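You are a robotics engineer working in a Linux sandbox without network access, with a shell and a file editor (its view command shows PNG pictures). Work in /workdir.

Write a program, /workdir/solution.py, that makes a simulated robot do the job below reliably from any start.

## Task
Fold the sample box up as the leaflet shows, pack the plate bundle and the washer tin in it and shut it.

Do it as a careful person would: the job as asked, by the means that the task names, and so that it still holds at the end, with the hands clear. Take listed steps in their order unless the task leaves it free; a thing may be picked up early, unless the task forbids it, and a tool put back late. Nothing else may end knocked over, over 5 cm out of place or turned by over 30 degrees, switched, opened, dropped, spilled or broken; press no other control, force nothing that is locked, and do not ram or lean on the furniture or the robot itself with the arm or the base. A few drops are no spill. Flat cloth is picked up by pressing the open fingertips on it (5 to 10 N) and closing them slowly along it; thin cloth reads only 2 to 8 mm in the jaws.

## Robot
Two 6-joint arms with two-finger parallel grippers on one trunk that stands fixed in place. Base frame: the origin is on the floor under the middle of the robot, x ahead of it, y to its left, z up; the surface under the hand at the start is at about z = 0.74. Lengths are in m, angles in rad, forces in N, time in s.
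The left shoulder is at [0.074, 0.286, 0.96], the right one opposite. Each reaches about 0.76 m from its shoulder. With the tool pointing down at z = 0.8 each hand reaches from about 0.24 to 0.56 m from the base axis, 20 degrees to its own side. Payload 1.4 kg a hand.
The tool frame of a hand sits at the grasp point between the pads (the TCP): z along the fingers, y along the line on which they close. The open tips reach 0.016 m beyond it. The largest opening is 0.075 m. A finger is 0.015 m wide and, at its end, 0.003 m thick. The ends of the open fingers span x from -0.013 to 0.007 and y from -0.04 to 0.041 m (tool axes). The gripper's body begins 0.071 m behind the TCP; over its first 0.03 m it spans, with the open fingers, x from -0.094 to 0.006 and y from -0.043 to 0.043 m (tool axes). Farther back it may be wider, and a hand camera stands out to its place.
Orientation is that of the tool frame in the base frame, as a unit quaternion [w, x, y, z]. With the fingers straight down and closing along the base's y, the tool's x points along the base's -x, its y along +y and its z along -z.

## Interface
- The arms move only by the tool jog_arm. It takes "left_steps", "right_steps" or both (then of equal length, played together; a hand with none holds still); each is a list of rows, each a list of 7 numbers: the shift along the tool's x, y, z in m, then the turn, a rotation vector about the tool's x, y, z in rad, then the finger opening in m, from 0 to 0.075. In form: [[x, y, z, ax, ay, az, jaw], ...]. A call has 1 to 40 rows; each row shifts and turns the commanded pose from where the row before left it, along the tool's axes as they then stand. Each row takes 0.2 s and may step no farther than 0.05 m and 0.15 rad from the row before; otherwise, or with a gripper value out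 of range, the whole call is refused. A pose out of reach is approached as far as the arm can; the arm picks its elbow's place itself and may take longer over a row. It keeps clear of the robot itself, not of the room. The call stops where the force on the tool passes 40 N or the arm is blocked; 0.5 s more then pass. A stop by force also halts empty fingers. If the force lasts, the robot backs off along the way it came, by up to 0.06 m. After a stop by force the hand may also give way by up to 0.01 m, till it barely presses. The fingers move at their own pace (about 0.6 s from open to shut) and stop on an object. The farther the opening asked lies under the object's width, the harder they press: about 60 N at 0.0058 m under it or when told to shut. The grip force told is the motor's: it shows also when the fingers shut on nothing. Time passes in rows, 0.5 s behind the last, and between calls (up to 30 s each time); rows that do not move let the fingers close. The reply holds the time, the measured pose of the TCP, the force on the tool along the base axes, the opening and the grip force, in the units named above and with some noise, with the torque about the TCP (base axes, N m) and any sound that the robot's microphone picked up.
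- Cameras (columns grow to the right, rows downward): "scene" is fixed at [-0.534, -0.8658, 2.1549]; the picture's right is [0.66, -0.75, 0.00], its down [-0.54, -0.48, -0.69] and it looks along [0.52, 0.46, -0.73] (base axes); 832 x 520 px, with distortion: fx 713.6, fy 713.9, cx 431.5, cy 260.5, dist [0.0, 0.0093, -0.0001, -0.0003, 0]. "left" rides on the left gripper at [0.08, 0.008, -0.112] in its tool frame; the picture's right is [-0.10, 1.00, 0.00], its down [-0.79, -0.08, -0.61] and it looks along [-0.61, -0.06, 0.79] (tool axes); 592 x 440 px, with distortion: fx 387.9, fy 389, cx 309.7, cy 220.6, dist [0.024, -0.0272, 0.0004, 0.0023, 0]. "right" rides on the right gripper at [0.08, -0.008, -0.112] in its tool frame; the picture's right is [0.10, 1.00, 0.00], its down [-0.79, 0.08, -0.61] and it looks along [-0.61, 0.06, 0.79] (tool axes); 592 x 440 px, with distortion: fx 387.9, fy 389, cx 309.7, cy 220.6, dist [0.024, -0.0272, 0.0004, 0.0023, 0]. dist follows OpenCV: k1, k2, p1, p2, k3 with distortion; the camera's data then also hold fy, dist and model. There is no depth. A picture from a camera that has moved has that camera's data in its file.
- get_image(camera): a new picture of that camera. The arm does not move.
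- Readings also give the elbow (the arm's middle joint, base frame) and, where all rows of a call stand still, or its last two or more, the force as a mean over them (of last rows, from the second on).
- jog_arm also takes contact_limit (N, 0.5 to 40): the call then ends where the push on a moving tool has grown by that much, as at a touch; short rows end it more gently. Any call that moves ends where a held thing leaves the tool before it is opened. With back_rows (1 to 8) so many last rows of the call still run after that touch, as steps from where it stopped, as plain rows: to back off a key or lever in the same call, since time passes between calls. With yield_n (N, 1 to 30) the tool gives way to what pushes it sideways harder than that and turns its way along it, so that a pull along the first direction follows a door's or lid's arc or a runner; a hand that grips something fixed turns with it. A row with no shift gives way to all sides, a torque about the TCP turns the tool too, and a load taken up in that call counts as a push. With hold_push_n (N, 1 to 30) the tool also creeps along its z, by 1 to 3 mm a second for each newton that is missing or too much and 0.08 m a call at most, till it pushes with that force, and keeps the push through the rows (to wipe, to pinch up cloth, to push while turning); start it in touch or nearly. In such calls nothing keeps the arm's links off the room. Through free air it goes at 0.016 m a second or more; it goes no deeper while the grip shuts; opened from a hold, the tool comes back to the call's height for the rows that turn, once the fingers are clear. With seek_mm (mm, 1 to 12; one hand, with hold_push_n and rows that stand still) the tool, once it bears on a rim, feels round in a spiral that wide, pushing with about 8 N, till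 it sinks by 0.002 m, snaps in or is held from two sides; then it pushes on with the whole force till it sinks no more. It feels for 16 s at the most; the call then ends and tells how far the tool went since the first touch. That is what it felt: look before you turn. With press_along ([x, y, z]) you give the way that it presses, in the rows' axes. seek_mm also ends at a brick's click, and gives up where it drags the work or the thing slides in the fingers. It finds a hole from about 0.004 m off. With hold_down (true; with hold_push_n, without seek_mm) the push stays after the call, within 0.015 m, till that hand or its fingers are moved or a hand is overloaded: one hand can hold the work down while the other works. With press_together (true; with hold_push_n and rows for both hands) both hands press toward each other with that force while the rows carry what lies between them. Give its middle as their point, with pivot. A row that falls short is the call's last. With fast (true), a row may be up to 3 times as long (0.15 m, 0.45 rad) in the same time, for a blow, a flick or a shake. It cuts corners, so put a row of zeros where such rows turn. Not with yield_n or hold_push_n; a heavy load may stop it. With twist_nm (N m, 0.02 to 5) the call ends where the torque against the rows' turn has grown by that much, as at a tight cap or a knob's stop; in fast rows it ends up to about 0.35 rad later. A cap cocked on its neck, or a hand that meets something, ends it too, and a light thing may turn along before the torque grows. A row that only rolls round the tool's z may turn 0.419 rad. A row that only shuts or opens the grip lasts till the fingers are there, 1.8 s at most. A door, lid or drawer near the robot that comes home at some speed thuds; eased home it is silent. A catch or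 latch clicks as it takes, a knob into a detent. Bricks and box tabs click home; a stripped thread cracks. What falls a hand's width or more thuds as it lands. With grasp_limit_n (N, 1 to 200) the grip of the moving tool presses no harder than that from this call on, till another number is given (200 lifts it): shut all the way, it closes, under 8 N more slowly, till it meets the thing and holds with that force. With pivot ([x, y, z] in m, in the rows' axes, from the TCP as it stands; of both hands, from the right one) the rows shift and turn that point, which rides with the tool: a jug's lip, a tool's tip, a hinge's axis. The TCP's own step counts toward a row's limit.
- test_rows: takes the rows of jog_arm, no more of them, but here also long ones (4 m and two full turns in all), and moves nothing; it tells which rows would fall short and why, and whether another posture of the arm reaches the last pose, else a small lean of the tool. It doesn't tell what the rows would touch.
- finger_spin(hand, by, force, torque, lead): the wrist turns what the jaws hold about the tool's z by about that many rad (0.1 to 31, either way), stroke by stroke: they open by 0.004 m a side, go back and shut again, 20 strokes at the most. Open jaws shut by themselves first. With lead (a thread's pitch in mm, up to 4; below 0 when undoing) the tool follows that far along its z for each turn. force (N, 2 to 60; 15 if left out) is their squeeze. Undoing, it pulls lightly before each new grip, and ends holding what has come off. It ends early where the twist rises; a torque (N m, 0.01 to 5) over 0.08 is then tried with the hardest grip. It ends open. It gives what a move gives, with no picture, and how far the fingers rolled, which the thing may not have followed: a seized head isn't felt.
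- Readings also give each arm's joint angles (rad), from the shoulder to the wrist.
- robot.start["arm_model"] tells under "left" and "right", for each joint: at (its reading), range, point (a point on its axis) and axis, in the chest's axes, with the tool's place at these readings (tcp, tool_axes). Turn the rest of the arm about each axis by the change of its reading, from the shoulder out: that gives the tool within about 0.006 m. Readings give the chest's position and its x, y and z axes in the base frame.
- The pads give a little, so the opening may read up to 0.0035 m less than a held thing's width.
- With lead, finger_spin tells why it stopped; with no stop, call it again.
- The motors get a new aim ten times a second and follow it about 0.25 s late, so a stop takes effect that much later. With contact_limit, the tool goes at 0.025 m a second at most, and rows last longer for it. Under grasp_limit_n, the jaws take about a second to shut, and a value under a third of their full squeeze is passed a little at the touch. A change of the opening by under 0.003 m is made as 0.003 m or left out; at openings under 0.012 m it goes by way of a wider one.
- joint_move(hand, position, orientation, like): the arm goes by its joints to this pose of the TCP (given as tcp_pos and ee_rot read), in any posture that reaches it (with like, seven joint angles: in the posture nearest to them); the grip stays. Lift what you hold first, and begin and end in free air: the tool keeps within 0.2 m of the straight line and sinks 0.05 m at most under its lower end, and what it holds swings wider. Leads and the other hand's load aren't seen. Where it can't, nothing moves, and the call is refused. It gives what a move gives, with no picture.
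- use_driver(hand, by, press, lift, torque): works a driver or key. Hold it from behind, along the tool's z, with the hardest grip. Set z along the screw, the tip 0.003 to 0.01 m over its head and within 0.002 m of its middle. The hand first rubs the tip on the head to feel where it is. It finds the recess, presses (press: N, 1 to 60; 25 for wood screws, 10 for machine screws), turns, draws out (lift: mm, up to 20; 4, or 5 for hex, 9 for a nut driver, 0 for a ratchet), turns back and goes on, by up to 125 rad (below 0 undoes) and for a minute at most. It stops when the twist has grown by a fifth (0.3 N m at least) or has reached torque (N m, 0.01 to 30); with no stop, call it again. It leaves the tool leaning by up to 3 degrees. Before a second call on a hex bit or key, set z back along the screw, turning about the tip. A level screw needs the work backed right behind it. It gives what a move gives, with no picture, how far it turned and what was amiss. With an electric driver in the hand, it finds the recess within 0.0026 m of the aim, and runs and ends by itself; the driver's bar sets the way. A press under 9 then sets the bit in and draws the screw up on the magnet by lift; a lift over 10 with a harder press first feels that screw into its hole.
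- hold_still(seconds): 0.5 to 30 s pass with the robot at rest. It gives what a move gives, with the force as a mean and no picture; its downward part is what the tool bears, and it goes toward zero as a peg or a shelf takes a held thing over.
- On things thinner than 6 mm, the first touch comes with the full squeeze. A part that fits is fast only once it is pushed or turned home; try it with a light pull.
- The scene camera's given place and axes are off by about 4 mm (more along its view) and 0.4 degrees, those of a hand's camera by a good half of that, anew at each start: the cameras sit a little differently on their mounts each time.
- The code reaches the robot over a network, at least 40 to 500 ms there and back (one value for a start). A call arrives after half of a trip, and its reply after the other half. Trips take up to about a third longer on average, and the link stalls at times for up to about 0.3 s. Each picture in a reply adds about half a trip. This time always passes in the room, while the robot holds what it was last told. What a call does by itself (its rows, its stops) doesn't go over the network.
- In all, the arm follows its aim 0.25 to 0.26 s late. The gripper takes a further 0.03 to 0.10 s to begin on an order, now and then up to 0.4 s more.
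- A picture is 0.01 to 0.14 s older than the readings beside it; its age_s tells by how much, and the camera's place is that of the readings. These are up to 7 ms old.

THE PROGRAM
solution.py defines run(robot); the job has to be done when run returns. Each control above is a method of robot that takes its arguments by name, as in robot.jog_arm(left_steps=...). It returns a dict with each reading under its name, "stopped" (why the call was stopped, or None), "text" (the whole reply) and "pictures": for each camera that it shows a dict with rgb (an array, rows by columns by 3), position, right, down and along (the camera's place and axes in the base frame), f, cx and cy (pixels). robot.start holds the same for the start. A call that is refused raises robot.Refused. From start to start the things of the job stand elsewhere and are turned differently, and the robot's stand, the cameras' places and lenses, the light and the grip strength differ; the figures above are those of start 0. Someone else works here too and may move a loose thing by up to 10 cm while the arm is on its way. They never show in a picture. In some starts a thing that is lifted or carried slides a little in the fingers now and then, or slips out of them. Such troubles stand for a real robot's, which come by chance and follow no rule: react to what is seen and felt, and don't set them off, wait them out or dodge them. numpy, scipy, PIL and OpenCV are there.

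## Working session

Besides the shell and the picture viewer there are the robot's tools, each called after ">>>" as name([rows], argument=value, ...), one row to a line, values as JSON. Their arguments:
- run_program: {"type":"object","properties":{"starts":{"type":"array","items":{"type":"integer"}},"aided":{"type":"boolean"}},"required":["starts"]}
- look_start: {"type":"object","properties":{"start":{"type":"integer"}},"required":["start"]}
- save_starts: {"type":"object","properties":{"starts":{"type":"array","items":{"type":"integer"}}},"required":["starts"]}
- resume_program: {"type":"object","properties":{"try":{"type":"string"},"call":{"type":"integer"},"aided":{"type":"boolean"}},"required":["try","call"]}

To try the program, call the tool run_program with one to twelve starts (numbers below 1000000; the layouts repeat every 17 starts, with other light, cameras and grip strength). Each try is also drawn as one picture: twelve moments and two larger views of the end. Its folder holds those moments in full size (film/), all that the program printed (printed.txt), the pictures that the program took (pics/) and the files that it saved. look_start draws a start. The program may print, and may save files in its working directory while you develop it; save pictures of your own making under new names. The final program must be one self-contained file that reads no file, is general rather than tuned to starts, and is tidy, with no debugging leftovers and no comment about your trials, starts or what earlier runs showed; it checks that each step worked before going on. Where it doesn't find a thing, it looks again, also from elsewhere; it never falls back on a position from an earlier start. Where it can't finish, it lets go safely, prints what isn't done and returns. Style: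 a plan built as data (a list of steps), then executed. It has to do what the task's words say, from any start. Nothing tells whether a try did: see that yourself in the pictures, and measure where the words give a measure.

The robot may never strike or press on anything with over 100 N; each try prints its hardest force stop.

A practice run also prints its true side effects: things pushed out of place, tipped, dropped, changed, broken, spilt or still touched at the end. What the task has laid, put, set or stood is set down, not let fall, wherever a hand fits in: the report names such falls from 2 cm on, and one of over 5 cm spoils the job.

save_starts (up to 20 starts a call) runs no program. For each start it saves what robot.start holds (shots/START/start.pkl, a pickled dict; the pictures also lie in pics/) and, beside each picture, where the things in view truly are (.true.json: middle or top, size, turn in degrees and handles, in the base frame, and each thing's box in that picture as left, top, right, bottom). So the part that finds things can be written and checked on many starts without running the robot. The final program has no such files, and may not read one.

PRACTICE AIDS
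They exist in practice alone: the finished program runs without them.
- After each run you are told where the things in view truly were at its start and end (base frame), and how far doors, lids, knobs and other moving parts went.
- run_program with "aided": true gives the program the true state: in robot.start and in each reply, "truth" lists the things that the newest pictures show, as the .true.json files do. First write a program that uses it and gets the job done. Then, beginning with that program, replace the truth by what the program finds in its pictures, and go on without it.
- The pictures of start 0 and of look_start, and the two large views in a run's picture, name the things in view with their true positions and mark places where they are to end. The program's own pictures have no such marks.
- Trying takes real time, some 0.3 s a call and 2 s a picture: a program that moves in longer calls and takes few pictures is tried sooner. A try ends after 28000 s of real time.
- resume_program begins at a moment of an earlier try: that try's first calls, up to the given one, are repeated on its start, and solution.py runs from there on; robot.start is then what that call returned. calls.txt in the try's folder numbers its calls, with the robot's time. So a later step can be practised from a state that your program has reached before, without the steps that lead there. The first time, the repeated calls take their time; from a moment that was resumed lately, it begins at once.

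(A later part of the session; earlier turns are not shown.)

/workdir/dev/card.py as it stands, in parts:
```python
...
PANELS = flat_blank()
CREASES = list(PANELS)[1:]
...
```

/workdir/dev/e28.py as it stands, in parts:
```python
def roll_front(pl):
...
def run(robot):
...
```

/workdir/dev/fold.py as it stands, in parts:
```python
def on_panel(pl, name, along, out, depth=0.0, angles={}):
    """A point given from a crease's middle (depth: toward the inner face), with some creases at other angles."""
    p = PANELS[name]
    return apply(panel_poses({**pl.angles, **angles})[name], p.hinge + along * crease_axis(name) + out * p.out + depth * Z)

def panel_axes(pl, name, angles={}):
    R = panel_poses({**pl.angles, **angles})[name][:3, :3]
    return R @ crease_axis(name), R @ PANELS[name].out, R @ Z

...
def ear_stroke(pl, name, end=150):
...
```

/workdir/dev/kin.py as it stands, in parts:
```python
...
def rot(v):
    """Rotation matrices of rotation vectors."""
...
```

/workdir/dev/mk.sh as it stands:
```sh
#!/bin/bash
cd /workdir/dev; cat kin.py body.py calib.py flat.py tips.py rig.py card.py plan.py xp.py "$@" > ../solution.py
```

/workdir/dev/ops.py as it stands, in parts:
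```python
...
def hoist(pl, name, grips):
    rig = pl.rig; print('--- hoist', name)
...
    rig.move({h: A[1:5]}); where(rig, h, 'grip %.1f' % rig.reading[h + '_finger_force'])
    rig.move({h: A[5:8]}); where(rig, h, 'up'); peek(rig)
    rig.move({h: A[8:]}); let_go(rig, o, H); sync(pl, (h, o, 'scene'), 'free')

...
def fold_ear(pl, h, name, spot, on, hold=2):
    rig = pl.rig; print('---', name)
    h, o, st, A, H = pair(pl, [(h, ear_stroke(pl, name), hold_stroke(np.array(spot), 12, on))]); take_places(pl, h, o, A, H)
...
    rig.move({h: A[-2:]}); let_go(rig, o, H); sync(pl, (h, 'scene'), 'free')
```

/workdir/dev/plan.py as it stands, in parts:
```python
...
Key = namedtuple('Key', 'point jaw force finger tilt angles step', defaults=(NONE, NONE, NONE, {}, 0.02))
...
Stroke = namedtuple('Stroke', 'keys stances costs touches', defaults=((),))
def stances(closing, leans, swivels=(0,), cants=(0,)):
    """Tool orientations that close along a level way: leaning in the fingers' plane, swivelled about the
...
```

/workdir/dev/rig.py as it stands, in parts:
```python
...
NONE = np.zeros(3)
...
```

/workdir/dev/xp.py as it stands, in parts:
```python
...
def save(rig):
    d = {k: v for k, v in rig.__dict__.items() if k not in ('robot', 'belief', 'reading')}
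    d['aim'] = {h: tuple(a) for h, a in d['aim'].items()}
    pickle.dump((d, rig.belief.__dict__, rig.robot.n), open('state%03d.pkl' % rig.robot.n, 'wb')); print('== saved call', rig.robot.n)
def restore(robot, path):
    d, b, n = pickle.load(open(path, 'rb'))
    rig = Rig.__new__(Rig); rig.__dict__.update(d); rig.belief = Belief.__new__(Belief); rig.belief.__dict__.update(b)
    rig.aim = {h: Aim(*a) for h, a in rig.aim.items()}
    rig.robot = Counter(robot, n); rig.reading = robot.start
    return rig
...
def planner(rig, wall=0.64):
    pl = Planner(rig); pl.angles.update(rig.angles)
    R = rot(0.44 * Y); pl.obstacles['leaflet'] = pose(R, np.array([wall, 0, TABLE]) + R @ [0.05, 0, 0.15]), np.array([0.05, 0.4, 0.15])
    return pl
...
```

```bash
cd /workdir/dev; cat rig.py card.py plan.py
```

```text
# ---------------------------------------------------------------- moving the arms

MOST_LEAD = 0.1, 0.29
NONE = np.zeros(3)
Aim = namedtuple('Aim', 'pose jaw force across step', defaults=(NONE, 0.0, 0.02))


class Failure(Exception):
    """A step did not work."""


def tips_at(R, point, across=0.0):
    """The tool pose that puts the finger ends (or the point that far across them) there."""
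    return pose(R, point - R @ END - R[..., 1] * np.asarray(across)[..., None])


def blend(A, B, share):
    """Poses between A and B; the finger ends go straight."""
    R = A[:3, :3] @ rot(share[:, None] * rotvec(A[:3, :3].T @ B[:3, :3]))
    a, b = apply(A, END), apply(B, END)
    return tips_at(R, a + share[:, None] * (b - a))


def lead(hand, q, force, across):
    """How far the joints must be asked beyond their places for a finger end to exert a force, and what share
    of the force they can be asked for."""
    frames = chain(hand, q)
    point = apply(frames[6], END) + frames[6][..., :3, 1] * np.asarray(across)[..., None]
    extra = torques(frames, point, force) * (1 / STIFFNESS + FLEX)
    change = fk(hand, q + extra) - frames[6]
    far, turned = np.linalg.norm(change[..., :3, 3], axis=-1), np.linalg.norm(change[..., :3, :3], axis=(-1, -2)) / np.sqrt(2)
    share = 1 / np.maximum(1, np.maximum(far / MOST_LEAD[0], turned / MOST_LEAD[1]))
    return extra * share[..., None], share


class Rig:
    """Moves the soft arms to true poses: it asks for as much more as friction and the wanted force take up."""

    def __init__(self, robot):
        self.robot, self.reading, self.belief = robot, robot.start, Belief(robot.start)
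        self.sent = {h: read_pose(robot.start, h) for h in SIDE}
        self.q = {h: self.joints(h) for h in SIDE}
        self.lag = {h: np.zeros(6) for h in SIDE}
        self.aim = {h: Aim(self.belief.tool(h, self.q[h]), min(0.075, robot.start[h + '_grip_width'])) for h in SIDE}

    def joints(self, hand):
        return ik(hand, read_pose(self.reading, hand))[0]

    def load(self, hand):
        """The joint torques with which the arm presses."""
        return STIFFNESS * (ik(hand, self.sent[hand])[0] - self.joints(hand))

    def tool(self, hand):
        return self.belief.tool(hand, self.joints(hand) - FLEX * self.load(hand))

    def tips(self, hand, across=0.0):
        return apply(self.tool(hand), END + across * Y)

    def miss(self, hand):
        """How far the working finger's end is from where it is meant to be."""
        aim = self.aim[hand]
        return self.tips(hand, aim.across) - apply(aim.pose, END + aim.across * Y)

    def anchor(self, hand):
        """Makes the commanded pose known."""
        T = read_pose(self.reading, hand)
        x, y, z, w = Rotation.from_matrix(T[:3, :3]).as_quat()
        self.reading = self.robot.joint_move(hand=hand, position=T[:3, 3].tolist(), orientation=[w, x, y, z])
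        self.sent[hand], self.q[hand] = T, ik(hand, T)[0]
        self.aim[hand] = Aim(self.belief.tool(hand, self.q[hand]), self.aim[hand].jaw)

    def commands(self, hand, qs, loads):
        out = []
        for q, extra in zip(qs, lead(hand, qs, loads[:, :3], loads[:, 3])[0]):
            self.lag[hand] = np.clip(self.lag[hand] + 4 * (q - self.q[hand]), -DEAD_BAND, DEAD_BAND)
            self.q[hand] = q
            out.append(np.clip(q + extra + self.lag[hand], LIMITS[:, 0] + 0.01, LIMITS[:, 1] - 0.01))
        return fk(hand, np.array(out))

    def play(self, tracks, **options):
        """Runs {hand: (joint angles, openings, forces with their places)}, a row for each."""
        goals = {h: self.commands(h, qs, forces) for h, (qs, _, forces) in tracks.items()}
        rows = {h: [] for h in tracks}
        for i in range(len(next(iter(goals.values())))):
            steps = [as_vector(inv(self.sent[h]) @ goals[h][i]) for h in tracks]
            n = 1 + int(max(max(np.linalg.norm(s[:3]) / 0.045, np.linalg.norm(s[3:]) / 0.14) for s in steps))
            for h in tracks:
                for T in blend(self.sent[h], goals[h][i], np.arange(1, n + 1) / n):
                    rows[h].append(as_vector(inv(self.sent[h]) @ T).tolist() + [float(tracks[h][1][i])])
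                    self.sent[h] = T
        for i in range(0, len(next(iter(rows.values()))), 40):
            self.reading = self.robot.jog_arm(**{h + '_steps': r[i:i + 40] for h, r in rows.items()}, **options)
            if self.reading['stopped'] or 'out of reach' in self.reading['text']:
                why = self.reading['stopped'] or 'out of reach'
                for h in SIDE:
                    self.anchor(h)
                raise Failure('an arm was stopped: ' + why)

    def move(self, ways, turn=0.12, **options):
        """Leads the hands through {hand: [aims]} in straight lines, in step with each other."""
        poses, jaws, forces = ({h: [] for h in ways} for _ in range(3))
        for aims in zip(*ways.values()):
            n = 1
            for h, aim in zip(ways, aims):
                now = self.aim[h]
                n = max(n, np.linalg.norm(apply(aim.pose, END) - apply(now.pose, END)) / aim.step,
                        np.linalg.norm(as_vector(inv(now.pose) @ aim.pose)[3:]) / turn, np.linalg.norm(aim.force - now.force) / 3)
            share = np.arange(1, np.ceil(n) + 1) / np.ceil(n)
            for h, aim in zip(ways, aims):
                now, self.aim[h] = self.aim[h], aim
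                poses[h] += list(blend(now.pose, aim.pose, share))
                jaws[h] += list(now.jaw + share * (aim.jaw - now.jaw))
                forces[h] += list(np.linspace(np.r_[now.force, now.across], np.r_[aim.force, aim.across], len(share) + 1)[1:])
        tracks = {}
        for h in ways:
            qs, margin = self.belief.joints(h, np.array(poses[h]))
            if margin.min() < 0:
                raise Failure('the %s hand cannot reach' % h)
            tracks[h] = qs, jaws[h], np.array(forces[h])
        self.play(tracks, **options)

    def swing(self, hand, postures, aim):
        """Leads a hand by its joints through these postures, the last of which is the aim's."""
        qs = [self.q[hand]]
        for q in postures:
            qs += list(np.linspace(qs[-1], q, 2 + int(np.abs((q - qs[-1]) * [1.4, 1.4, 1.4, 1, 1, 1]).max() / 0.12))[1:])
        self.play({hand: (np.array(qs[1:]), [aim.jaw] * len(qs), np.zeros((len(qs) - 1, 4)))})
        self.aim[hand] = aim


# ---------------------------------------------------------------- the box: panels in the flat blank's frame (mm)

CARD = 0.003
Panel = namedtuple('Panel', 'parent hinge out outline')


def flat_blank():
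    """Each panel with a point of its crease, the way from there to its far edge, and its outline, which
    begins and ends on the crease."""
    def both(half):
        return half + [(-x, y) for x, y in half[::-1]]

    drawn = {'base': (None, (0, 0), (0, 1), both([(86.5, -81.6), (86.5, 81.6)])),
             'front wall': ('base', (0, -81.6), (0, -1), both([(87.5, -81.6), (87.5, -136.7)])),
             'wall top': ('front wall', (0, -136.7), (0, -1), both([(86, -136.7), (84.6, -143.3)])),
             'inner wall': ('wall top', (0, -143.3), (0, -1), both([(84.6, -143.3), (81.3, -198.2), (65, -198.2), (62.5, -201.5),
                                                                    (33.5, -201.5), (31, -198.2)])),
             'back wall': ('base', (0, 81.6), (0, 1), both([(83.3, 81.6), (83.3, 136.6)])),
             'lid': ('back wall', (0, 136.6), (0, 1), both([(83.3, 136.6), (83.3, 289.6)])),
             'flap': ('lid', (0, 289.6), (0, 1), both([(77.3, 290.5), (66, 336)]))}
    for s, side in ((1, 'right'), (-1, 'left')):
        drawn[side + ' side'] = 'base', (86.5 * s, 0), (s, 0), [(x * s, y) for x, y in ((86.5, -78.2), (141.8, -78.2), (141.8, 78.2), (86.5, 78.2))]
        drawn[side + ' wing'] = 'lid', (82.2 * s, 213), (s, 0), [(x * s, y) for x, y in (
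            (82.2, 143.5), (90, 145), (98, 150.5), (108, 159), (116, 170), (129.5, 194), (129.5, 265), (82.2, 282.5))]
        for e, end in ((-1, 'front'), (1, 'back')):
            drawn['%s %s ear' % (side, end)] = side + ' side', (114.9 * s, 78.2 * e), (0, e), [(x * s, y * e) for x, y in (
                (89.5, 78.2), (89.5, 138.3), (131, 138.3), (140.3, 119.5), (140.3, 78.2))]
    return {name: Panel(parent, np.r_[np.array(hinge) / 1000, CARD / 2], np.r_[out, 0.0], np.array(outline) / 1000)
            for name, (parent, hinge, out, outline) in drawn.items()}


PANELS = flat_blank()
CREASES = list(PANELS)[1:]


def crease_axis(name):
    return np.cross(PANELS[name].out, Z)


def panel_poses(angles):
    """For each panel, what carries its points from the flat blank to the box folded by {crease: degrees};
    the panel named under 'held' stays on the table."""
    poses = {'base': np.eye(4)}
    for name in CREASES:
        R = rot(np.radians(angles.get(name, 0.0))[..., None] * crease_axis(name))
        poses[name] = poses[PANELS[name].parent] @ pose(R, PANELS[name].hinge - R @ PANELS[name].hinge)
    back = inv(poses[angles.get('held', 'base')])
    return {name: back @ T for name, T in poses.items()}


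def panel_blocks(box, angles):
    blocks = []
    for name, T in panel_poses(angles).items():
        low, high = PANELS[name].outline.min(0), PANELS[name].outline.max(0)
        blocks.append((box @ T @ pose(p=np.r_[(low + high) / 2, CARD / 2]), np.r_[(high - low) / 2, CARD / 2]))
    return blocks


# ---------------------------------------------------------------- choosing how to hold the hands, and how to get there

Key = namedtuple('Key', 'point jaw force finger tilt angles step', defaults=(NONE, NONE, NONE, {}, 0.02))
Key.__doc__ = """A moment of a stroke, in the box's frame: where the finger on the side `finger` ends (or the middle between
both), the force exerted, a turn added to the hand's stance, and the creases that differ from now."""
Stroke = namedtuple('Stroke', 'keys stances costs touches', defaults=((),))


def stances(closing, leans, swivels=(0,), cants=(0,)):
    """Tool orientations that close along a level way: leaning in the fingers' plane, swivelled about the
    upright and canted sideways, each either way round, with how far they are from upright."""
    found, costs = [], []
    for way in (1, -1):
        for lean in leans:
            for swivel in swivels:
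                for cant in cants:
                    found.append(rot(swivel * Z) @ frame(-Z, np.cross(Z, closing) * way) @ rot(lean * Y) @ rot(cant * X))
                    costs.append(0.5 * lean ** 2 + 2 * cant ** 2 + (8 * swivel ** 2 if len(swivels) < 8 else 0))
    return np.array(found), np.array(costs)


def key_across(stance, key):
    return key.jaw / 2 * np.sign(stance[..., 1] @ key.finger)


def key_pose(box, stance, key):
    R = rot(key.tilt) @ stance
    return box @ tips_at(R, key.point + np.maximum(0.008 * R[..., 2:, 0], -0.002 * R[..., 2:, 0]) * Z, key_across(stance, key))


def strain(gap, wanted):
    return 3 * np.maximum(0, 1 - gap / wanted) ** 2 + 100 * (gap < 0)


class Planner:
    """Knows what stands in the arms' way."""

    def __init__(self, rig):
        self.rig, self.belief = rig, rig.belief
        self.angles = dict.fromkeys(CREASES, 0.0)
        self.obstacles = {}

    def room_gap(self, balls):
        gaps = [block_gaps(balls, T, half).min(-1) for T, half in self.obstacles.values()]
        return np.min(gaps + [trunk_gap(balls) - 0.008], 0)

    def box_gap(self, balls, angles, touches=()):
        """The gap to table and box; the finger ends may touch, and whole fingers the panels named."""
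        n = len(FINGER)
        index = np.arange(balls.shape[-2])
        ends = (index < 2 * n) & (FINGER[index % n, 2] > -0.004) & bool(touches)
        gap = (balls[..., ~ends, 2] - balls[..., ~ends, 3] - TABLE).min(-1)
        low = (balls[..., 2] - balls[..., 3]).reshape(-1, len(index)).min(0)
        for name, (T, half) in zip(PANELS, panel_blocks(self.belief.box(), {**self.angles, **angles})):
            used = ~(index < 2 * n if name in touches else ends) & (low < T[2, 3] + np.abs(T[2, :3]) @ half + 0.03)
            if used.any():
                gap = np.minimum(gap, block_gaps(balls[..., used, :], T, half).min(-1))
        return gap

    def resting(self, hand):
        return arm_balls(hand, self.rig.q[hand], self.rig.aim[hand].jaw)

    def rate(self, hand, stroke, box, keep=40):
        """The best stances for a stroke, with their costs and the arm's shape at each key."""
        q, margin = self.belief.joints(hand, np.stack([key_pose(box, stroke.stances, k) for k in stroke.keys], 1))
        extra, share = lead(hand, q, np.array([box[:3, :3] @ k.force for k in stroke.keys]), 0.0)
        asked = q + extra
        spare = np.minimum(asked - LIMITS[:, 0], LIMITS[:, 1] - asked).min(-1)
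        cost = stroke.costs + 8 * (1 - share.min(1)) ** 2 + strain(np.minimum(margin, spare + 0.1).min(1) - 0.04, 0.2)
        fit = np.argsort(cost)[:6 * keep]
        q, asked, cost, shapes = q[fit], asked[fit], cost[fit], []
        room = box_room = 1.0
        for i, key in enumerate(stroke.keys):
            balls, ahead = arm_balls(hand, q[:, i], key.jaw), arm_balls(hand, asked[:, i], key.jaw)
            room = np.minimum(room, np.minimum(self.room_gap(balls), trunk_gap(ahead) - 0.006))
            box_room = np.minimum(box_room, self.box_gap(balls, key.angles, stroke.touches))
            shapes.append(np.stack([balls, ahead], 1))
        cost = cost + strain(room, 0.025) + strain(box_room, 0.008)
        best = np.argsort(cost)[:keep]
        return stroke.stances[fit[best]], cost[best], np.concatenate(shapes, 1)[best]

    def choose(self, strokes, box=None):
        """The cost and the stances of {hand: stroke}; the second hand, if any, stays at its last key."""
        box = self.belief.box() if box is None else box
        (hand, stroke), *rest = strokes.items()
        found, costs, shapes = self.rate(hand, stroke, box)
        if not rest:
            costs = costs + strain(ball_gap(shapes, self.resting(OTHER[hand])).min(-1), 0.03)
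            return costs.min(), {hand: found[costs.argmin()]}
        others, other_costs, other_shapes = self.rate(*rest[0], box, 80)
        sums = costs[:, None] + other_costs
        best = np.inf, None
        for i, j in zip(*np.unravel_index(np.argsort(sums, None), sums.shape)):
            if sums[i, j] >= min(best[0], 100) and best[1]:
                break
            gap = min(ball_gap(shapes[i], other_shapes[j, k]).min() for k in (-2, -1))
            if sums[i, j] + strain(gap, 0.03) < best[0]:
                best = sums[i, j] + strain(gap, 0.03), {hand: found[i], OTHER[hand]: others[j]}
        return best

    def path_gap(self, hand, qs, jaw):
        balls = arm_balls(hand, qs, jaw)
        return np.minimum(np.minimum(self.room_gap(balls), self.box_gap(balls, {})), ball_gap(balls, self.resting(OTHER[hand])))

    def route(self, hand, goal, jaw):
        """Joint angles that lead clear of everything to the goal: straight, or by way of a posture between."""
        start, jaw = self.rig.q[hand], max(jaw, self.rig.aim[hand].jaw)
        wanted = np.minimum(0.025, 0.8 * self.path_gap(hand, np.array([start, goal]), jaw))
        share = np.linspace(0, 1, 15)
        needed = np.interp(share, [0, 0.25, 0.75, 1], [wanted[0], 0.025, 0.025, wanted[1]]) - 0.002
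        if (self.path_gap(hand, start + share[:, None] * (goal - start), jaw) > needed).all():
            return [goal]
        rng, best = np.random.default_rng(0), (-np.inf, None)
        for spread in (0.15, 0.25, 0.35, 0.5, 0.7):
            vias = (start + goal) / 2 + spread * (rng.normal(size=(40, 6)) * [0.7, 0.7, 0.7, 1, 0.7, 0.7] + [0, -1, 0, 0, 0, 0])
            vias = np.clip(vias, LIMITS[:, 0] + 0.15, LIMITS[:, 1] - 0.15)
            vias = vias[ik(hand, fk(hand, vias))[1] > 0.1]
            fine = np.linspace(0, 1, 25)[:, None]
            paths = start + np.minimum(2 * fine, 1) * (vias[:, None] - start) + np.maximum(2 * fine - 1, 0) * (goal - vias[:, None])
            slack = (self.path_gap(hand, paths, jaw) - np.interp(fine[:, 0], share, needed)).min(1)
            best = max(best, (slack.max(), vias[slack.argmax()]), key=lambda b: b[0])
            if best[0] > 0:
                break
        if best[0] < -0.012:
            raise Failure('the %s hand finds no free way' % hand)
        return [best[1], goal]

    def travel(self, hand, aim):
        self.rig.swing(hand, self.route(hand, self.belief.joints(hand, aim.pose)[0], aim.jaw), aim)

    def aims(self, stance, keys):
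        box = self.belief.box()
        return [Aim(key_pose(box, stance, k), k.jaw, box[:3, :3] @ k.force, key_across(stance, k), k.step) for k in keys]
```

```bash
cd /workdir/dev; cat xp.py fold.py ops.py e28.py
```

```text
import pickle, os, time
np.set_printoptions(precision=1, suppress=True, linewidth=200)
class Counter:
    def __init__(s, r, n=0): s.r, s.n, s.start, s.Refused = r, n, r.start, r.Refused
    def __getattr__(s, k):
        f = getattr(s.r, k)
        def g(**kw):
            s.n += 1; return f(**kw)
        return g
def save(rig):
    d = {k: v for k, v in rig.__dict__.items() if k not in ('robot', 'belief', 'reading')}
    d['aim'] = {h: tuple(a) for h, a in d['aim'].items()}
    pickle.dump((d, rig.belief.__dict__, rig.robot.n), open('state%03d.pkl' % rig.robot.n, 'wb')); print('== saved call', rig.robot.n)
def restore(robot, path):
    d, b, n = pickle.load(open(path, 'rb'))
    rig = Rig.__new__(Rig); rig.__dict__.update(d); rig.belief = Belief.__new__(Belief); rig.belief.__dict__.update(b)
    rig.aim = {h: Aim(*a) for h, a in rig.aim.items()}
    rig.robot = Counter(robot, n); rig.reading = robot.start
    return rig
def things(r):
    t = r.get('truth') or []
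    return {x['name']: x for x in (t['things'] if isinstance(t, dict) else t)}
def short(n): return ''.join(w[0] for w in n.split()[2:]) if n.count(' ') > 2 else n[11:]
def tell(rig, cam='scene', label=''):
    r = rig.robot.get_image(camera=cam); t = things(r); x = t.get('sample box')
    print('  #%d' % rig.robot.n, label, {short(n): v['now'] for n, v in t.items() if abs(v.get('now', 0)) > 0.5 and n.startswith('sample')}, x and (x['centre'], x['yaw'], x['tilt']))
    return r
def show(rig, *hands):
    B = rig.belief.box()
    for h in hands:
        print('  %.0fs' % rig.reading['time'], h[0], 'tips', apply(inv(B), rig.tips(h)) * 1000, 'aim', apply(inv(B) @ rig.aim[h].pose, END) * 1000, 'F', B[:3, :3].T @ rig.reading[h + '_contact_force'], 'w %.1f' % (rig.reading[h + '_grip_width'] * 1000), 'lag %.0fmm %.0fdeg' % tuple(np.linalg.norm(as_vector(inv(rig.sent[h]) @ read_pose(rig.reading, h)).reshape(2, 3), axis=1) * [1000, 57.3]))
def look_flat(rig, h):
    cam = rig.robot.get_image(camera=h)['pictures'][h]; b = rig.belief
    if rig.reading[h + '_grip_width'] > 0.07 and np.abs(rig.aim[h].force).max() == 0: learn_finger_ends(b, h, cam, rig.reading[h + '_grip_width'])
    q = b.posture(cam, h); b.move_on(h, q); V = b.view(h, q)
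    f = fit_flat(cam, V, b.view_spread(h, q), free_mask(cam, inv(b.mount[h]), rig.reading[h + '_grip_width']))
    if f is None: print('  look failed'); return
    tipc = apply(inv(b.mount[h]), TIP * Z)
    print('  look', h[0], f['n'], f['of'], '%.2f' % f['rms'], (apply(inv(f['T']), tipc) - apply(inv(V), tipc)) * 1000)
    b.learn_view(h, q, f['T'], f['H'])
def at(rig, x, y, z): return apply(rig.belief.box(), np.array([x, y, z]) / 1000)
def along(rig, x, y, z): return rig.belief.box()[:3, :3] @ np.array([x, y, z], float)
PARK = {h: Aim(tips_at(frame(-Z, -X - 0.6 * SIDE[h] * Y), np.array([0.28, 0.50 * SIDE[h], 0.98])), 0.075) for h in SIDE}
def begin(robot, views=5):
    rig = Rig(Counter(robot)); x = things(robot.start)['sample box']
    rig.belief.place(*x['centre'][:2], np.radians(x['yaw']), 0.002, 0.01)
    for h in SIDE: rig.anchor(h)
    rig.move({h: [PARK[h]._replace(step=0.04)] for h in SIDE}); show(rig, *SIDE)
    rng = np.random.default_rng(1); B = rig.belief.box()
    for h in SIDE:
        n = 0
        while n < views:
            R = frame(np.array([rng.uniform(-.5, .5), rng.uniform(-.8, .8), -1]), rot(Z * rng.uniform(-2.2, 2.2)) @ -X)
            aim = at(rig, rng.uniform(-40, 40), rng.uniform(-100, 250), 0)
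            T = pose(R); view = R @ unit([-0.45, 0, 0.9]); hgt = rng.uniform(0.22, 0.32)
            if view[2] > -0.7: continue
            T[:3, 3] = aim + view * hgt / view[2] - R @ [0.08, 0, -0.112]
            q, m = ik(h, T); Bl = arm_balls(h, np.linspace(rig.q[h], q, 12), 0.075)
            if m < 0.15 or trunk_gap(Bl).min() < 0.02 or (Bl[..., 2] - Bl[..., 3]).min() < 0.79 or (Bl[..., 0] + Bl[..., 3] - (Bl[..., 2] - 0.74) * 0.5).max() > B[0, 3] + 0.15: continue
            n += 1; rig.swing(h, [rig.belief.joints(h, T)[0]], Aim(T, 0.075)); look_flat(rig, h)
        rig.swing(h, [rig.belief.joints(h, PARK[h].pose)[0]], PARK[h])
    rig.offset = rig.belief.x[:3] - truth_pose(rig, things(tell(rig))); rig.angles = {}; save(rig); return rig
def best(rig, h, Ts, jaw, others=None, cost=0):
    q, m = rig.belief.joints(h, Ts); Bl = arm_balls(h, q, jaw)
    s = np.minimum(m / 0.3, trunk_gap(Bl) / 0.03)
    if others is not None: s = np.minimum(s, ball_gap(Bl, others) / 0.04)
    s = np.minimum(s, 1) - cost; k = s.argmax(); print('  best', h, k, 'margin %.2f' % m[k], 'score %.2f' % s[k], q[k]); return Ts[k]
def leans(rig, amax=0.8):
    out = []; c = []
    for a in np.arange(0, amax, 0.1):
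        for d in np.arange(0, 6.28, 0.4):
            for r in np.arange(0, 6.28, 0.3):
                out.append(rot(a * np.array([np.cos(d), np.sin(d), 0])) @ frame(-Z, np.array([np.cos(r), np.sin(r), 0]))); c.append(a)
    return np.array(out), np.array(c)
def up(T, d): return pose(p=d * Z) @ T

def tname(n): return 'sample box' if n == 'base' else 'sample box ' + n.replace('wing', 'lid wing').replace('flap', 'lid flap')
def truth_angles(t): return {n: t[tname(n)]['now'] for n in CREASES if tname(n) in t}
def truth_pose(rig, t, angles={}):
    P = panel_poses({**angles, **truth_angles(t)}); A = []; W = []
    for n, p in PANELS.items():
        if tname(n) in t:
            A.append(apply(P[p.parent], p.hinge)[:2] if p.parent else [0, 0]); W.append(t[tname(n)].get('pivot', t[tname(n)]['centre'])[:2])
    A = np.array(A) @ [1, 1j]; W = np.array(W) @ [1, 1j]
    r = ((W - W.mean()) * (A - A.mean()).conj()).sum(); r /= abs(r); c = W.mean() - r * A.mean()
    return np.array([c.real, c.imag, rig.belief.x[2] + (np.angle(r) - rig.belief.x[2] + np.pi) % (2 * np.pi) - np.pi])
def sync(pl, cams=('scene',), label=''):
    rig = pl.rig; t = {}
    for c in cams: t.update(things(rig.robot.get_image(camera=c)))
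    pl.angles.update(truth_angles(t)); x = truth_pose(rig, t, pl.angles) + rig.offset; d = x - rig.belief.x[:3]; rig.belief.x[:3] = x
    rig.angles = pl.angles
    print('  #%d' % rig.robot.n, label, {''.join(w[0] for w in n.split()) if ' ' in n else n: v for n, v in truth_angles(t).items() if abs(v) > 1.5}, 'moved', d * [1000, 1000, 57.3], 'tilt', t.get('sample box', {}).get('tilt'))
def planner(rig, wall=0.64):
    pl = Planner(rig); pl.angles.update(rig.angles)
    R = rot(0.44 * Y); pl.obstacles['leaflet'] = pose(R, np.array([wall, 0, TABLE]) + R @ [0.05, 0, 0.15]), np.array([0.05, 0.4, 0.15])
    return pl
def wrench(rig, h, point):
    q = rig.joints(h); F = chain(h, q); tau = rig.load(h) - STIFFNESS * rig.lag[h]
    J = np.array([np.r_[np.cross(f[:3, :3] @ a, point - f[:3, 3]), f[:3, :3] @ a] for f, a in zip(F, AXES)])
    w = np.linalg.solve(J, tau); R = rig.belief.box()[:3, :3]
    return R.T @ w[:3], R.T @ w[3:]
def tipshow(rig, h, out, label=''):
    B = inv(rig.belief.box()); T = B @ rig.tool(h); w = rig.reading[h + '_grip_width']; s = np.sign(T[:3, 1] @ out); A = B @ rig.aim[h].pose
    print('  %.0fs' % rig.reading['time'], label, 'tip', apply(T, END + s * w / 2 * Y) * 1000, 'aim', apply(A, END + s * rig.aim[h].jaw / 2 * Y) * 1000, 'F', B[:3, :3] @ rig.reading[h + '_contact_force'], 'cant %.2f' % (-T[:3, 2] @ out), 'lag %.0fmm %.0fdeg' % tuple(np.linalg.norm(as_vector(inv(rig.sent[h]) @ read_pose(rig.reading, h)).reshape(2, 3), axis=1) * [1000, 57.3]))


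def on_panel(pl, name, along, out, depth=0.0, angles={}):
    """A point given from a crease's middle (depth: toward the inner face), with some creases at other angles."""
    p = PANELS[name]
    return apply(panel_poses({**pl.angles, **angles})[name], p.hinge + along * crease_axis(name) + out * p.out + depth * Z)

def panel_axes(pl, name, angles={}):
    R = panel_poses({**pl.angles, **angles})[name][:3, :3]
    return R @ crease_axis(name), R @ PANELS[name].out, R @ Z

def width(name):
    p = PANELS[name]
    return 0.0549 if name == 'inner wall' else ((p.outline - p.hinge[:2]) @ p.out[:2]).max()

LEANS = np.arange(-0.7, 0.75, 0.1)
MOMENT = 0.2

SLOW = 0.0035

def landing(key, height=0.07):
    """Keys that set the fingers down gently at a key."""
    free = key._replace(force=NONE)
    return [free._replace(point=key.point + height * Z), free._replace(point=key.point + 0.01 * Z), free._replace(step=SLOW), key]

def edge_stances(out, swivels=(-0.1, 0, 0.1)):
    found, costs = stances(out, LEANS, swivels)
    return found, costs + 30 * np.maximum(0, found[:, 2, 0] - 0.35)

def hold_stroke(point, force=22, on='base', jaw=0.05, angles={}):
    keys = landing(Key(point, jaw, -force * Z))
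    return Stroke(keys[:-1] + [keys[-1]._replace(angles=angles)], *stances(X, LEANS, np.arange(0, 3.1, 0.2)), (on,))

def lift_keys(pl, name, along, shape, end, push, lift, lean, jaw, side, follow=0.0):
    axis, out = crease_axis(name), PANELS[name].out; L = width(name)
    sink = on_panel(pl, name, along, L, -0.0015, shape(0))[2]
    def key(a, r, force, step=0.005):
        return Key(on_panel(pl, name, along, r, -0.0015, shape(a)) - sink * Z, jaw, force, side * out, (follow * np.radians(a) - lean) * axis, shape(a), step)
    def load(a, share):
        _, o, n = panel_axes(pl, name, shape(a)); return -push * o + lift * share * n
    keys = landing(key(0, L + 0.009, -3 * Z, 0.02)) + [key(0, L, -2 * Z - push * out)]
    keys += [key(s * end, L, load(s * end, min(1, 2.5 * s)), step) for s, step in ((0.1, 0.003), (0.4, 0.006), (0.7, 0.006), (1, 0.006))]
    keys += [key(0.7 * end, L, load(0.7 * end, 0.3), 0.012), key(0.4 * end, L, load(0.4 * end, 0), 0.012), key(0.35 * end, L + 0.015, NONE, 0.012)]
    return keys + [keys[-1]._replace(point=keys[-1].point + 0.05 * Z)]

def pry_strokes(pl, name, edge, along, end=35):
    """Holds a narrow panel down and lifts the rest of the blank by the opposite edge."""
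    shape = lambda a: {name: a, 'held': name}
    keys = lift_keys(pl, edge, along, shape, end, 6, 2.0, 0.15, 0.045, 1, 0.6)
    lifter = Stroke(keys, *edge_stances(PANELS[edge].out), (edge, PANELS[edge].parent))
    return lifter, hold_stroke(on_panel(pl, name, -along, 0.021, 0.0015, shape(0)), 22, name, 0.03, shape(end))

def hoist_strokes(pl, name, handle, along, spot, end=36):
    """Holds a panel down and lifts the rest of the blank by a panel that stands up."""
    shape = lambda a: {name: a, 'held': name}
    thick = 0.0096 if handle == 'front wall' else CARD
    def grip(a, depth=0.024): return on_panel(pl, handle, along, width(handle) - depth, (thick - CARD) / 2, shape(a))
    def key(a, jaw, share=0.0, depth=0.024, step=0.008):
        way = (grip(a + 1) - grip(a)) / np.radians(1)
        turn = panel_poses({**pl.angles, **shape(a)})[handle][:3, :3] @ rot(-np.pi / 2 * crease_axis(handle))
        return Key(grip(a, depth), jaw, share * (0.25 * way / (way @ way) + 0.4 * Z), NONE, rotvec(turn), shape(a), step)
    shut = thick - 0.002
    keys = [key(0, 0.04, depth=-0.04, step=0.02), key(0, 0.04, step=0.02)] + [key(0, shut)] * 3
    keys += [key(s * end, shut, share) for s, share in ((0.35, 1), (0.7, 1), (1, 0.7), (0.65, 0.3), (0.3, 0))]
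    keys += [key(0.3 * end, 0.04), key(0.3 * end, 0.04), key(0.3 * end, 0.04, depth=-0.04, step=0.02)]
    lifter = Stroke(keys, *stances(PANELS[handle].out, LEANS), (handle, 'wall top', 'inner wall'))
    return lifter, hold_stroke(on_panel(pl, name, *spot, 0.0015, shape(0)), 20, name, 0.03, shape(end))

def sweep_keys(pl, name, along, shape, angles, lever, lean, jaws, side):
    axis, out = crease_axis(name), PANELS[name].out; L = width(name); keys = []
    for i, a in enumerate(angles):
        _, o, n = panel_axes(pl, name, shape(a)); slope = np.arctan2(o[2], o @ out) % (2 * np.pi)
        edge = on_panel(pl, name, along, L, -0.0015, shape(a))
        tilt = np.interp(slope, [1.6, 2.2], [lean, 0])
        overlap = np.interp(slope, [1.1, 1.6], [0.006, 0.012])
        way = -o if slope + tilt > np.pi / 2 else rot(-tilt * axis) @ -Z
        lift = (0.06 + 0.16 * a / 135) / lever
        push = np.interp(slope, [0.4, 1.1], [0.2 / lever, 0])
        key = Key(edge + overlap * way, np.interp(a, *jaws), -push * o + lift * n, side * out, -tilt * axis, shape(a), 0.007)
        if i == 0:
            low = key.point * [1, 1, 0]
            keys += landing(key._replace(point=low + 0.012 * out, force=-2 * Z, step=0.02))
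            key = key._replace(point=low, force=-Z - push * out, step=0.005)
        keys.append(key)
    return keys

def panel_stroke(pl, name, along, end, start):
    keys = sweep_keys(pl, name, along, lambda a: {name: a}, [start] + list(np.linspace(20, end, 9)), width(name), 0.2, ([70, 125], [0.045, 0.02]), 1)
    return Stroke(keys, *edge_stances(PANELS[name].out), (name, PANELS[name].parent))

def ear_stroke(pl, name, end=150):
    low = -0.017 * np.sign(panel_axes(pl, name, {name: 0})[0][2])
    def key(a, F, depth=-0.005, dz=0):
        point = on_panel(pl, name, low, 0.043, depth, {name: a}); point[2] = min(point[2], 0.018) + dz
        return Key(point, 0.0, F * panel_axes(pl, name, {name: a})[2] * [1, 1, 0], angles={name: a}, step=0.01)
    a0 = min(pl.angles[name], 90)
    keys = [key(a0, 0, -0.028, 0.06), key(a0, 0, -0.028)] + [key(a, 2.5 if a < 40 else 1.0) for a in np.linspace(a0 + 10, end, 9)]
    keys += [key(end * 0.58, 0, -0.012), key(end * 0.58, 0, -0.012, 0.06)]
    found, costs = stances(X, [-0.3, -0.15, 0, 0.15, 0.3], (-0.4, -0.2, 0, 0.2, 0.4), [-0.15, 0, 0.15])
    ahead = found[:, :, 0] @ PANELS[name].out < 0
    return Stroke(keys, found[ahead], costs[ahead], (name, PANELS[name].parent))

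def front_shape(a):
    bend = max(a - 90, 0) / 2
    return {'front wall': a - 2 * bend, 'wall top': bend, 'inner wall': bend}

FRONT = ('inner wall', 'wall top', 'front wall', 'left front ear', 'right front ear')

def front_stroke(pl, along=0.0):
    name = 'inner wall'; out = PANELS[name].out; shape = front_shape
    keys = sweep_keys(pl, name, along, shape, [10, 22, 35, 50, 65, 80, 90], 0.117, 0.45, ([0, 1], [0, 0]), -1)
    def roll(a, r, F, jaw=None, extra=NONE):
        p = on_panel(pl, name, along, r, -0.0015, shape(a))
        return Key(p, max(p[1] + 0.083, 0) if jaw is None else jaw, F * panel_axes(pl, name, shape(a))[2] + extra, -out, NONE, shape(a), 0.007)
    keys += [roll(120, 0.042, 4.5, 0.0), roll(140, 0.04, 4.5, 0.0), roll(160, 0.04, 4.5, 0.0, 1.5 * Y), roll(160, 0.04, 4.5, 0.055, 1.5 * Y), roll(180, 0.038, 4.5, 0.05, 2 * Y), roll(200, 0.036, 4.5, None, 3 * Y)]
    keys += [roll(a, 0.035, 0, None, -F * Z + Y) for a, F in ((220, 4), (240, 3), (260, 1))]
    return Stroke(keys, *edge_stances(out), FRONT)

def pair(pl, options, box=None, quiet=False):
    """options: [(hand, stroke, hold)]"""
    t = time.time(); best = (np.inf,)
    for h, st, hs in options:
        cost, R = pl.choose({h: st, OTHER[h]: hs}, box)
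        if cost < best[0]: best = cost, h, st, hs, R
    cost, h, st, hs, R = best; o = OTHER[h]
    if quiet: return cost
    print('pair', h, 'cost %.2f' % cost, R[h][:, 2], R[h][:, 0], 'hold', hs.keys[-1].point * 1000, R[o][:, 2], R[o][:, 0], 'time %.1f' % (time.time() - t))
    if cost > 100: raise Failure('no stance')
    return h, o, st, pl.aims(R[h], st.keys), pl.aims(R[o], hs.keys)


def shifted(aims, d): return [a._replace(pose=pose(p=d) @ a.pose) for a in aims]

def touch_down(rig, h, aims, rest):
    """Sets the fingers down; returns the further aims, moved to the height that was felt."""
    rig.move({h: aims}); dz = rig.miss(h)[2]; print('  down %s %.1f' % (h[0], dz * 1000))
    return shifted(rest, np.clip(dz, -0.004, 0.004) * Z)

def let_go(rig, o, H):
    rig.move({o: [H[2], H[0]]})

def where(rig, h, label=''):
    B = inv(rig.belief.box()); a = rig.aim[h]
    print('  %.0fs' % rig.reading['time'], label, h[0], 'aim', apply(B @ a.pose, END + a.across * Y) * 1000, 'miss', B[:3, :3] @ rig.miss(h) * 1000, 'F', B[:3, :3] @ rig.reading[h + '_contact_force'], 'w %.1f' % (rig.reading[h + '_grip_width'] * 1000), 'lag %.0fmm %.0fdeg' % tuple(np.linalg.norm(as_vector(inv(rig.sent[h]) @ read_pose(rig.reading, h)).reshape(2, 3), axis=1) * [1000, 57.3]))

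def drag(pl, goal, spots={'left': (0, -0.06), 'right': (0, 0.22)}, N=9):
    rig = pl.rig; M = inv(rig.belief.box()) @ rig.belief.box(np.array(goal)); st = {}
    for h, p in spots.items():
        p = np.r_[p, CARD]; d = apply(M, p) - p; d = d * 1.15 + 0.003 * unit(d); t = rotvec(M[:3, :3])
        keys = landing(Key(p, 0.05, -N * Z))
        keys += [Key(p + d * s, 0.05, -N * Z + 0.55 * N * unit(d) * f, tilt=t * s, step=0.008) for s, f in ((0, 1), (1, 1), (1, 0))] + [Key(p + d + z * Z, 0.05, tilt=t) for z in (0.004, 0.07)]
        st[h] = Stroke(keys, *stances(X, LEANS, np.arange(0, 3.1, 0.3)), ('base',))
    cost, R = pl.choose(st); A = {h: pl.aims(R[h], st[h].keys) for h in st}; print('drag cost %.2f' % cost)
    for h in A: pl.travel(h, A[h][0])
    rig.move({h: A[h][1:4] for h in A}); rig.move({h: A[h][4:] for h in A}); sync(pl, ('scene',), 'dragged'); print('  left', (np.array(goal) - rig.belief.x[:3]) * [1000, 1000, 57.3])

def take_places(pl, h, o, A, H):
    rig = pl.rig
    try: pl.travel(h, A[0]); pl.travel(o, H[0])
    except Failure:
        print('  via park'); pl.travel(o, PARK[o]); pl.travel(h, A[0]); pl.travel(o, H[0])
    rig.move({o: H[1:]}); where(rig, o, 'hold')

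def pry(pl, options):
    rig = pl.rig; print('--- pry')
    h, o, st, A, H = pair(pl, options); take_places(pl, h, o, A, H)
    A = touch_down(rig, h, A[1:4], A); rig.move({h: A[4:5]}); where(rig, h, 'edge')
    rig.move({h: A[5:9]}); where(rig, h, 'up'); peek(rig)
    rig.move({h: A[9:]}); let_go(rig, o, H); sync(pl, (h, o, 'scene'), 'free')

def peek(rig, cam='scene'): print('   #%d' % (rig.robot.n + 1), {short(k): v['now'] for k, v in things(rig.robot.get_image(camera=cam)).items() if abs(v.get('now', 0)) > 1.5 and k.startswith('sample')})

def hoist(pl, name, grips):
    rig = pl.rig; print('--- hoist', name)
    h, o, st, A, H = pair(pl, [(h, *hoist_strokes(pl, name, *g)) for h in SIDE for g in grips]); take_places(pl, h, o, A, H)
    rig.move({h: A[1:5]}); where(rig, h, 'grip %.1f' % rig.reading[h + '_finger_force'])
    rig.move({h: A[5:8]}); where(rig, h, 'up'); peek(rig)
    rig.move({h: A[8:]}); let_go(rig, o, H); sync(pl, (h, o, 'scene'), 'free')

def fold_panel(pl, h, name, along, end, spots, hold=8, probe=()):
    rig = pl.rig; print('---', name); st = panel_stroke(pl, name, along, end, min(pl.angles[name], 15))
    h, o, st, A, H = pair(pl, [(h, st, hold_stroke(np.array(s), on=PANELS[name].parent)) for s in spots]); take_places(pl, h, o, A, H)
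    A = touch_down(rig, h, A[1:4], A); i = 4
    for j in [4 + k for k in probe] + [len(A) - 1]:
        rig.move({h: A[i:j + 1]}); where(rig, h); sync(pl, (h,), 'want %.0f' % st.keys[j].angles[name]); i = j + 1
    rig.robot.hold_still(seconds=hold)
    back = [a._replace(force=NONE) for a in A[-2:-4:-1]]
    rig.move({h: back + [back[-1]._replace(pose=up(back[-1].pose, 0.06))]}); let_go(rig, o, H); sync(pl, (h, 'scene'), 'free')

def fold_ear(pl, h, name, spot, on, hold=2):
    rig = pl.rig; print('---', name)
    h, o, st, A, H = pair(pl, [(h, ear_stroke(pl, name), hold_stroke(np.array(spot), 12, on))]); take_places(pl, h, o, A, H)
    rig.move({h: A[1:5]}); where(rig, h); peek(rig, h); rig.move({h: A[5:-2]}); rig.robot.hold_still(seconds=hold); where(rig, h); peek(rig, h)
    rig.move({h: A[-2:]}); let_go(rig, o, H); sync(pl, (h, 'scene'), 'free')
def roll_front(pl):
    rig = pl.rig; print('--- roll'); st = front_stroke(pl)
    h, o, st, A, H = pair(pl, [('left', st, hold_stroke(np.array([0, y, CARD]))) for y in (0.03, 0.045)]); take_places(pl, h, o, A, H)
    A = touch_down(rig, h, A[1:4], A); i = 4
    for j in [7, 10] + list(range(12, len(A))):
        rig.move({h: A[i:j + 1]}); where(rig, h, '%.0f' % sum(st.keys[j].angles.values())); peek(rig, h); i = j + 1
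        if j in (13, 16): save(rig)
    save(rig); last = A[-1]._replace(force=NONE)
    for w in (0.01, 0.007):
        rig.move({h: [last._replace(jaw=w)] * 3}); where(rig, h, 'grip %.0f' % rig.reading[h + '_finger_force']); peek(rig, h); print(rig.reading['text'][-150:] if 'lick' in rig.reading['text'] else '')
    rig.move({h: [last._replace(jaw=0.03)] * 3}); peek(rig, h)
def run(robot):
    rig = restore(robot, '/workdir/runs/037_start11/state081.pkl'); pl = planner(rig, 0.66)
    for n in ('left front ear', 'right front ear'): fold_ear(pl, 'left', n, (0, 0.11, 0.003), 'back wall')
    for n in ('left back ear', 'right back ear'): fold_ear(pl, 'right', n, (0, -0.11, 0.003), 'front wall')
    save(rig)
    assert min(pl.angles[n] for n in CREASES if 'ear' in n) > 60; hoist(pl, 'front wall', [('right side', -0.045, (0, 0.032)), ('left side', 0.045, (0, 0.032))]); save(rig)
    assert pl.angles['front wall'] > 4
    roll_front(pl)
```

```bash
cd /workdir/dev; python3 - <<'E'
import re
s=open('fold.py').read()
old=s[s.index('def ear_stroke'):s.index('def front_shape')]
new='''def ear_stroke(pl, name, end=150):
    axis, _, inward = panel_axes(pl, name, {name: 0}); upward = np.sign(axis[2])
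    def key(a, F, depth=-0.0055, dz=0):
        point = on_panel(pl, name, -0.017 * upward, 0.043, depth, {name: a}); point[2] = min(point[2], 0.016) + dz
        return Key(point, 0.0, F * panel_axes(pl, name, {name: a})[2] * [1, 1, 0], NONE, np.radians(np.clip(a, 0, 120) - 90) * 0.85 * upward * Z, {name: a}, 0.01)
    a0 = min(pl.angles[name], 90)
    keys = [key(a0, 0, -0.028, 0.06), key(a0, 0, -0.028)] + [key(a, 3.0 if a < 45 else 1.2) for a in np.linspace(a0 + 10, end, 9)]
    keys += [key(end * 0.58, 0, -0.014), key(end * 0.58, 0, -0.014, 0.06)]
    found, costs = stances(X, [-0.3, -0.15, 0, 0.15, 0.3], (-0.4, -0.2, 0, 0.2, 0.4), [-0.15, 0, 0.15])
    ahead = found[:, :, 0] @ PANELS[name].out < 0
    costs = costs + 6 * np.maximum(0, -(rot(keys[0].tilt) @ found)[:, :, 2] @ (inward * [1, 1, 0]))
    return Stroke(keys, found[ahead], costs[ahead], (name, PANELS[name].parent))

'''
open('fold.py','w').write(s.replace(old,new))
s=open('e28.py').read()
s=s[:s.index('def run')]+'''def run(robot):
    rig = restore(robot, '/workdir/runs/039_start11/state129.pkl'); pl = planner(rig, 0.66)
    fold_ear(pl, 'left', 'left front ear', (0, 0.11, 0.003), 'back wall')
    save(rig)
    assert min(pl.angles[n] for n in CREASES if 'ear' in n) > 60; hoist(pl, 'front wall', [('right side', -0.045, (0, 0.032)), ('left side', 0.045, (0, 0.032))]); save(rig)
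    assert pl.angles['front wall'] > 4
    roll_front(pl)
'''
open('e28.py','w').write(s)
E
./mk.sh fold.py ops.py e28.py; cat last.sh; cat off2.py
```

```text
#!/bin/bash
cd /workdir; d=$(ls -d runs/* | tail -1); echo $d $(date +%T); cat $d/printed.txt | grep -v '^  File\|^    '
import sys
src=''.join(open('/workdir/dev/%s.py'%f).read() for f in 'kin body calib flat tips rig card plan xp fold'.split()); exec(src)
class R: start=pickle.load(open('/workdir/shots/0/start.pkl','rb')); Refused=Exception
rig=Rig(R); rig.angles={}; pl=planner(rig,0.66)
for a in sys.argv[1:]:
    x,y,yaw=map(float,a.split(',')); rig.belief.place(x,y,np.radians(yaw)); print(a)
    pl.angles=dict.fromkeys(CREASES,0.0)
    for n,e in (('left side','right side'),('right side','left side')):
        print('  ',n,{h:np.array([pair(pl,[(h,*pry_strokes(pl,n,e,al))],quiet=True) for al in (-0.04,0,0.04)]) for h in SIDE})
    pl.angles.update({k:90 for k in CREASES if 'side' in k or 'ear' in k or k in('front wall','wall top','inner wall')})
    for n,e in (('left wing','right wing'),('right wing','left wing')):
        print('  ',n,{h:np.array([pair(pl,[(h,*pry_strokes(pl,n,e,al))],quiet=True) for al in (-0.04,-0.01,0.01,0.04)]) for h in SIDE})
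```

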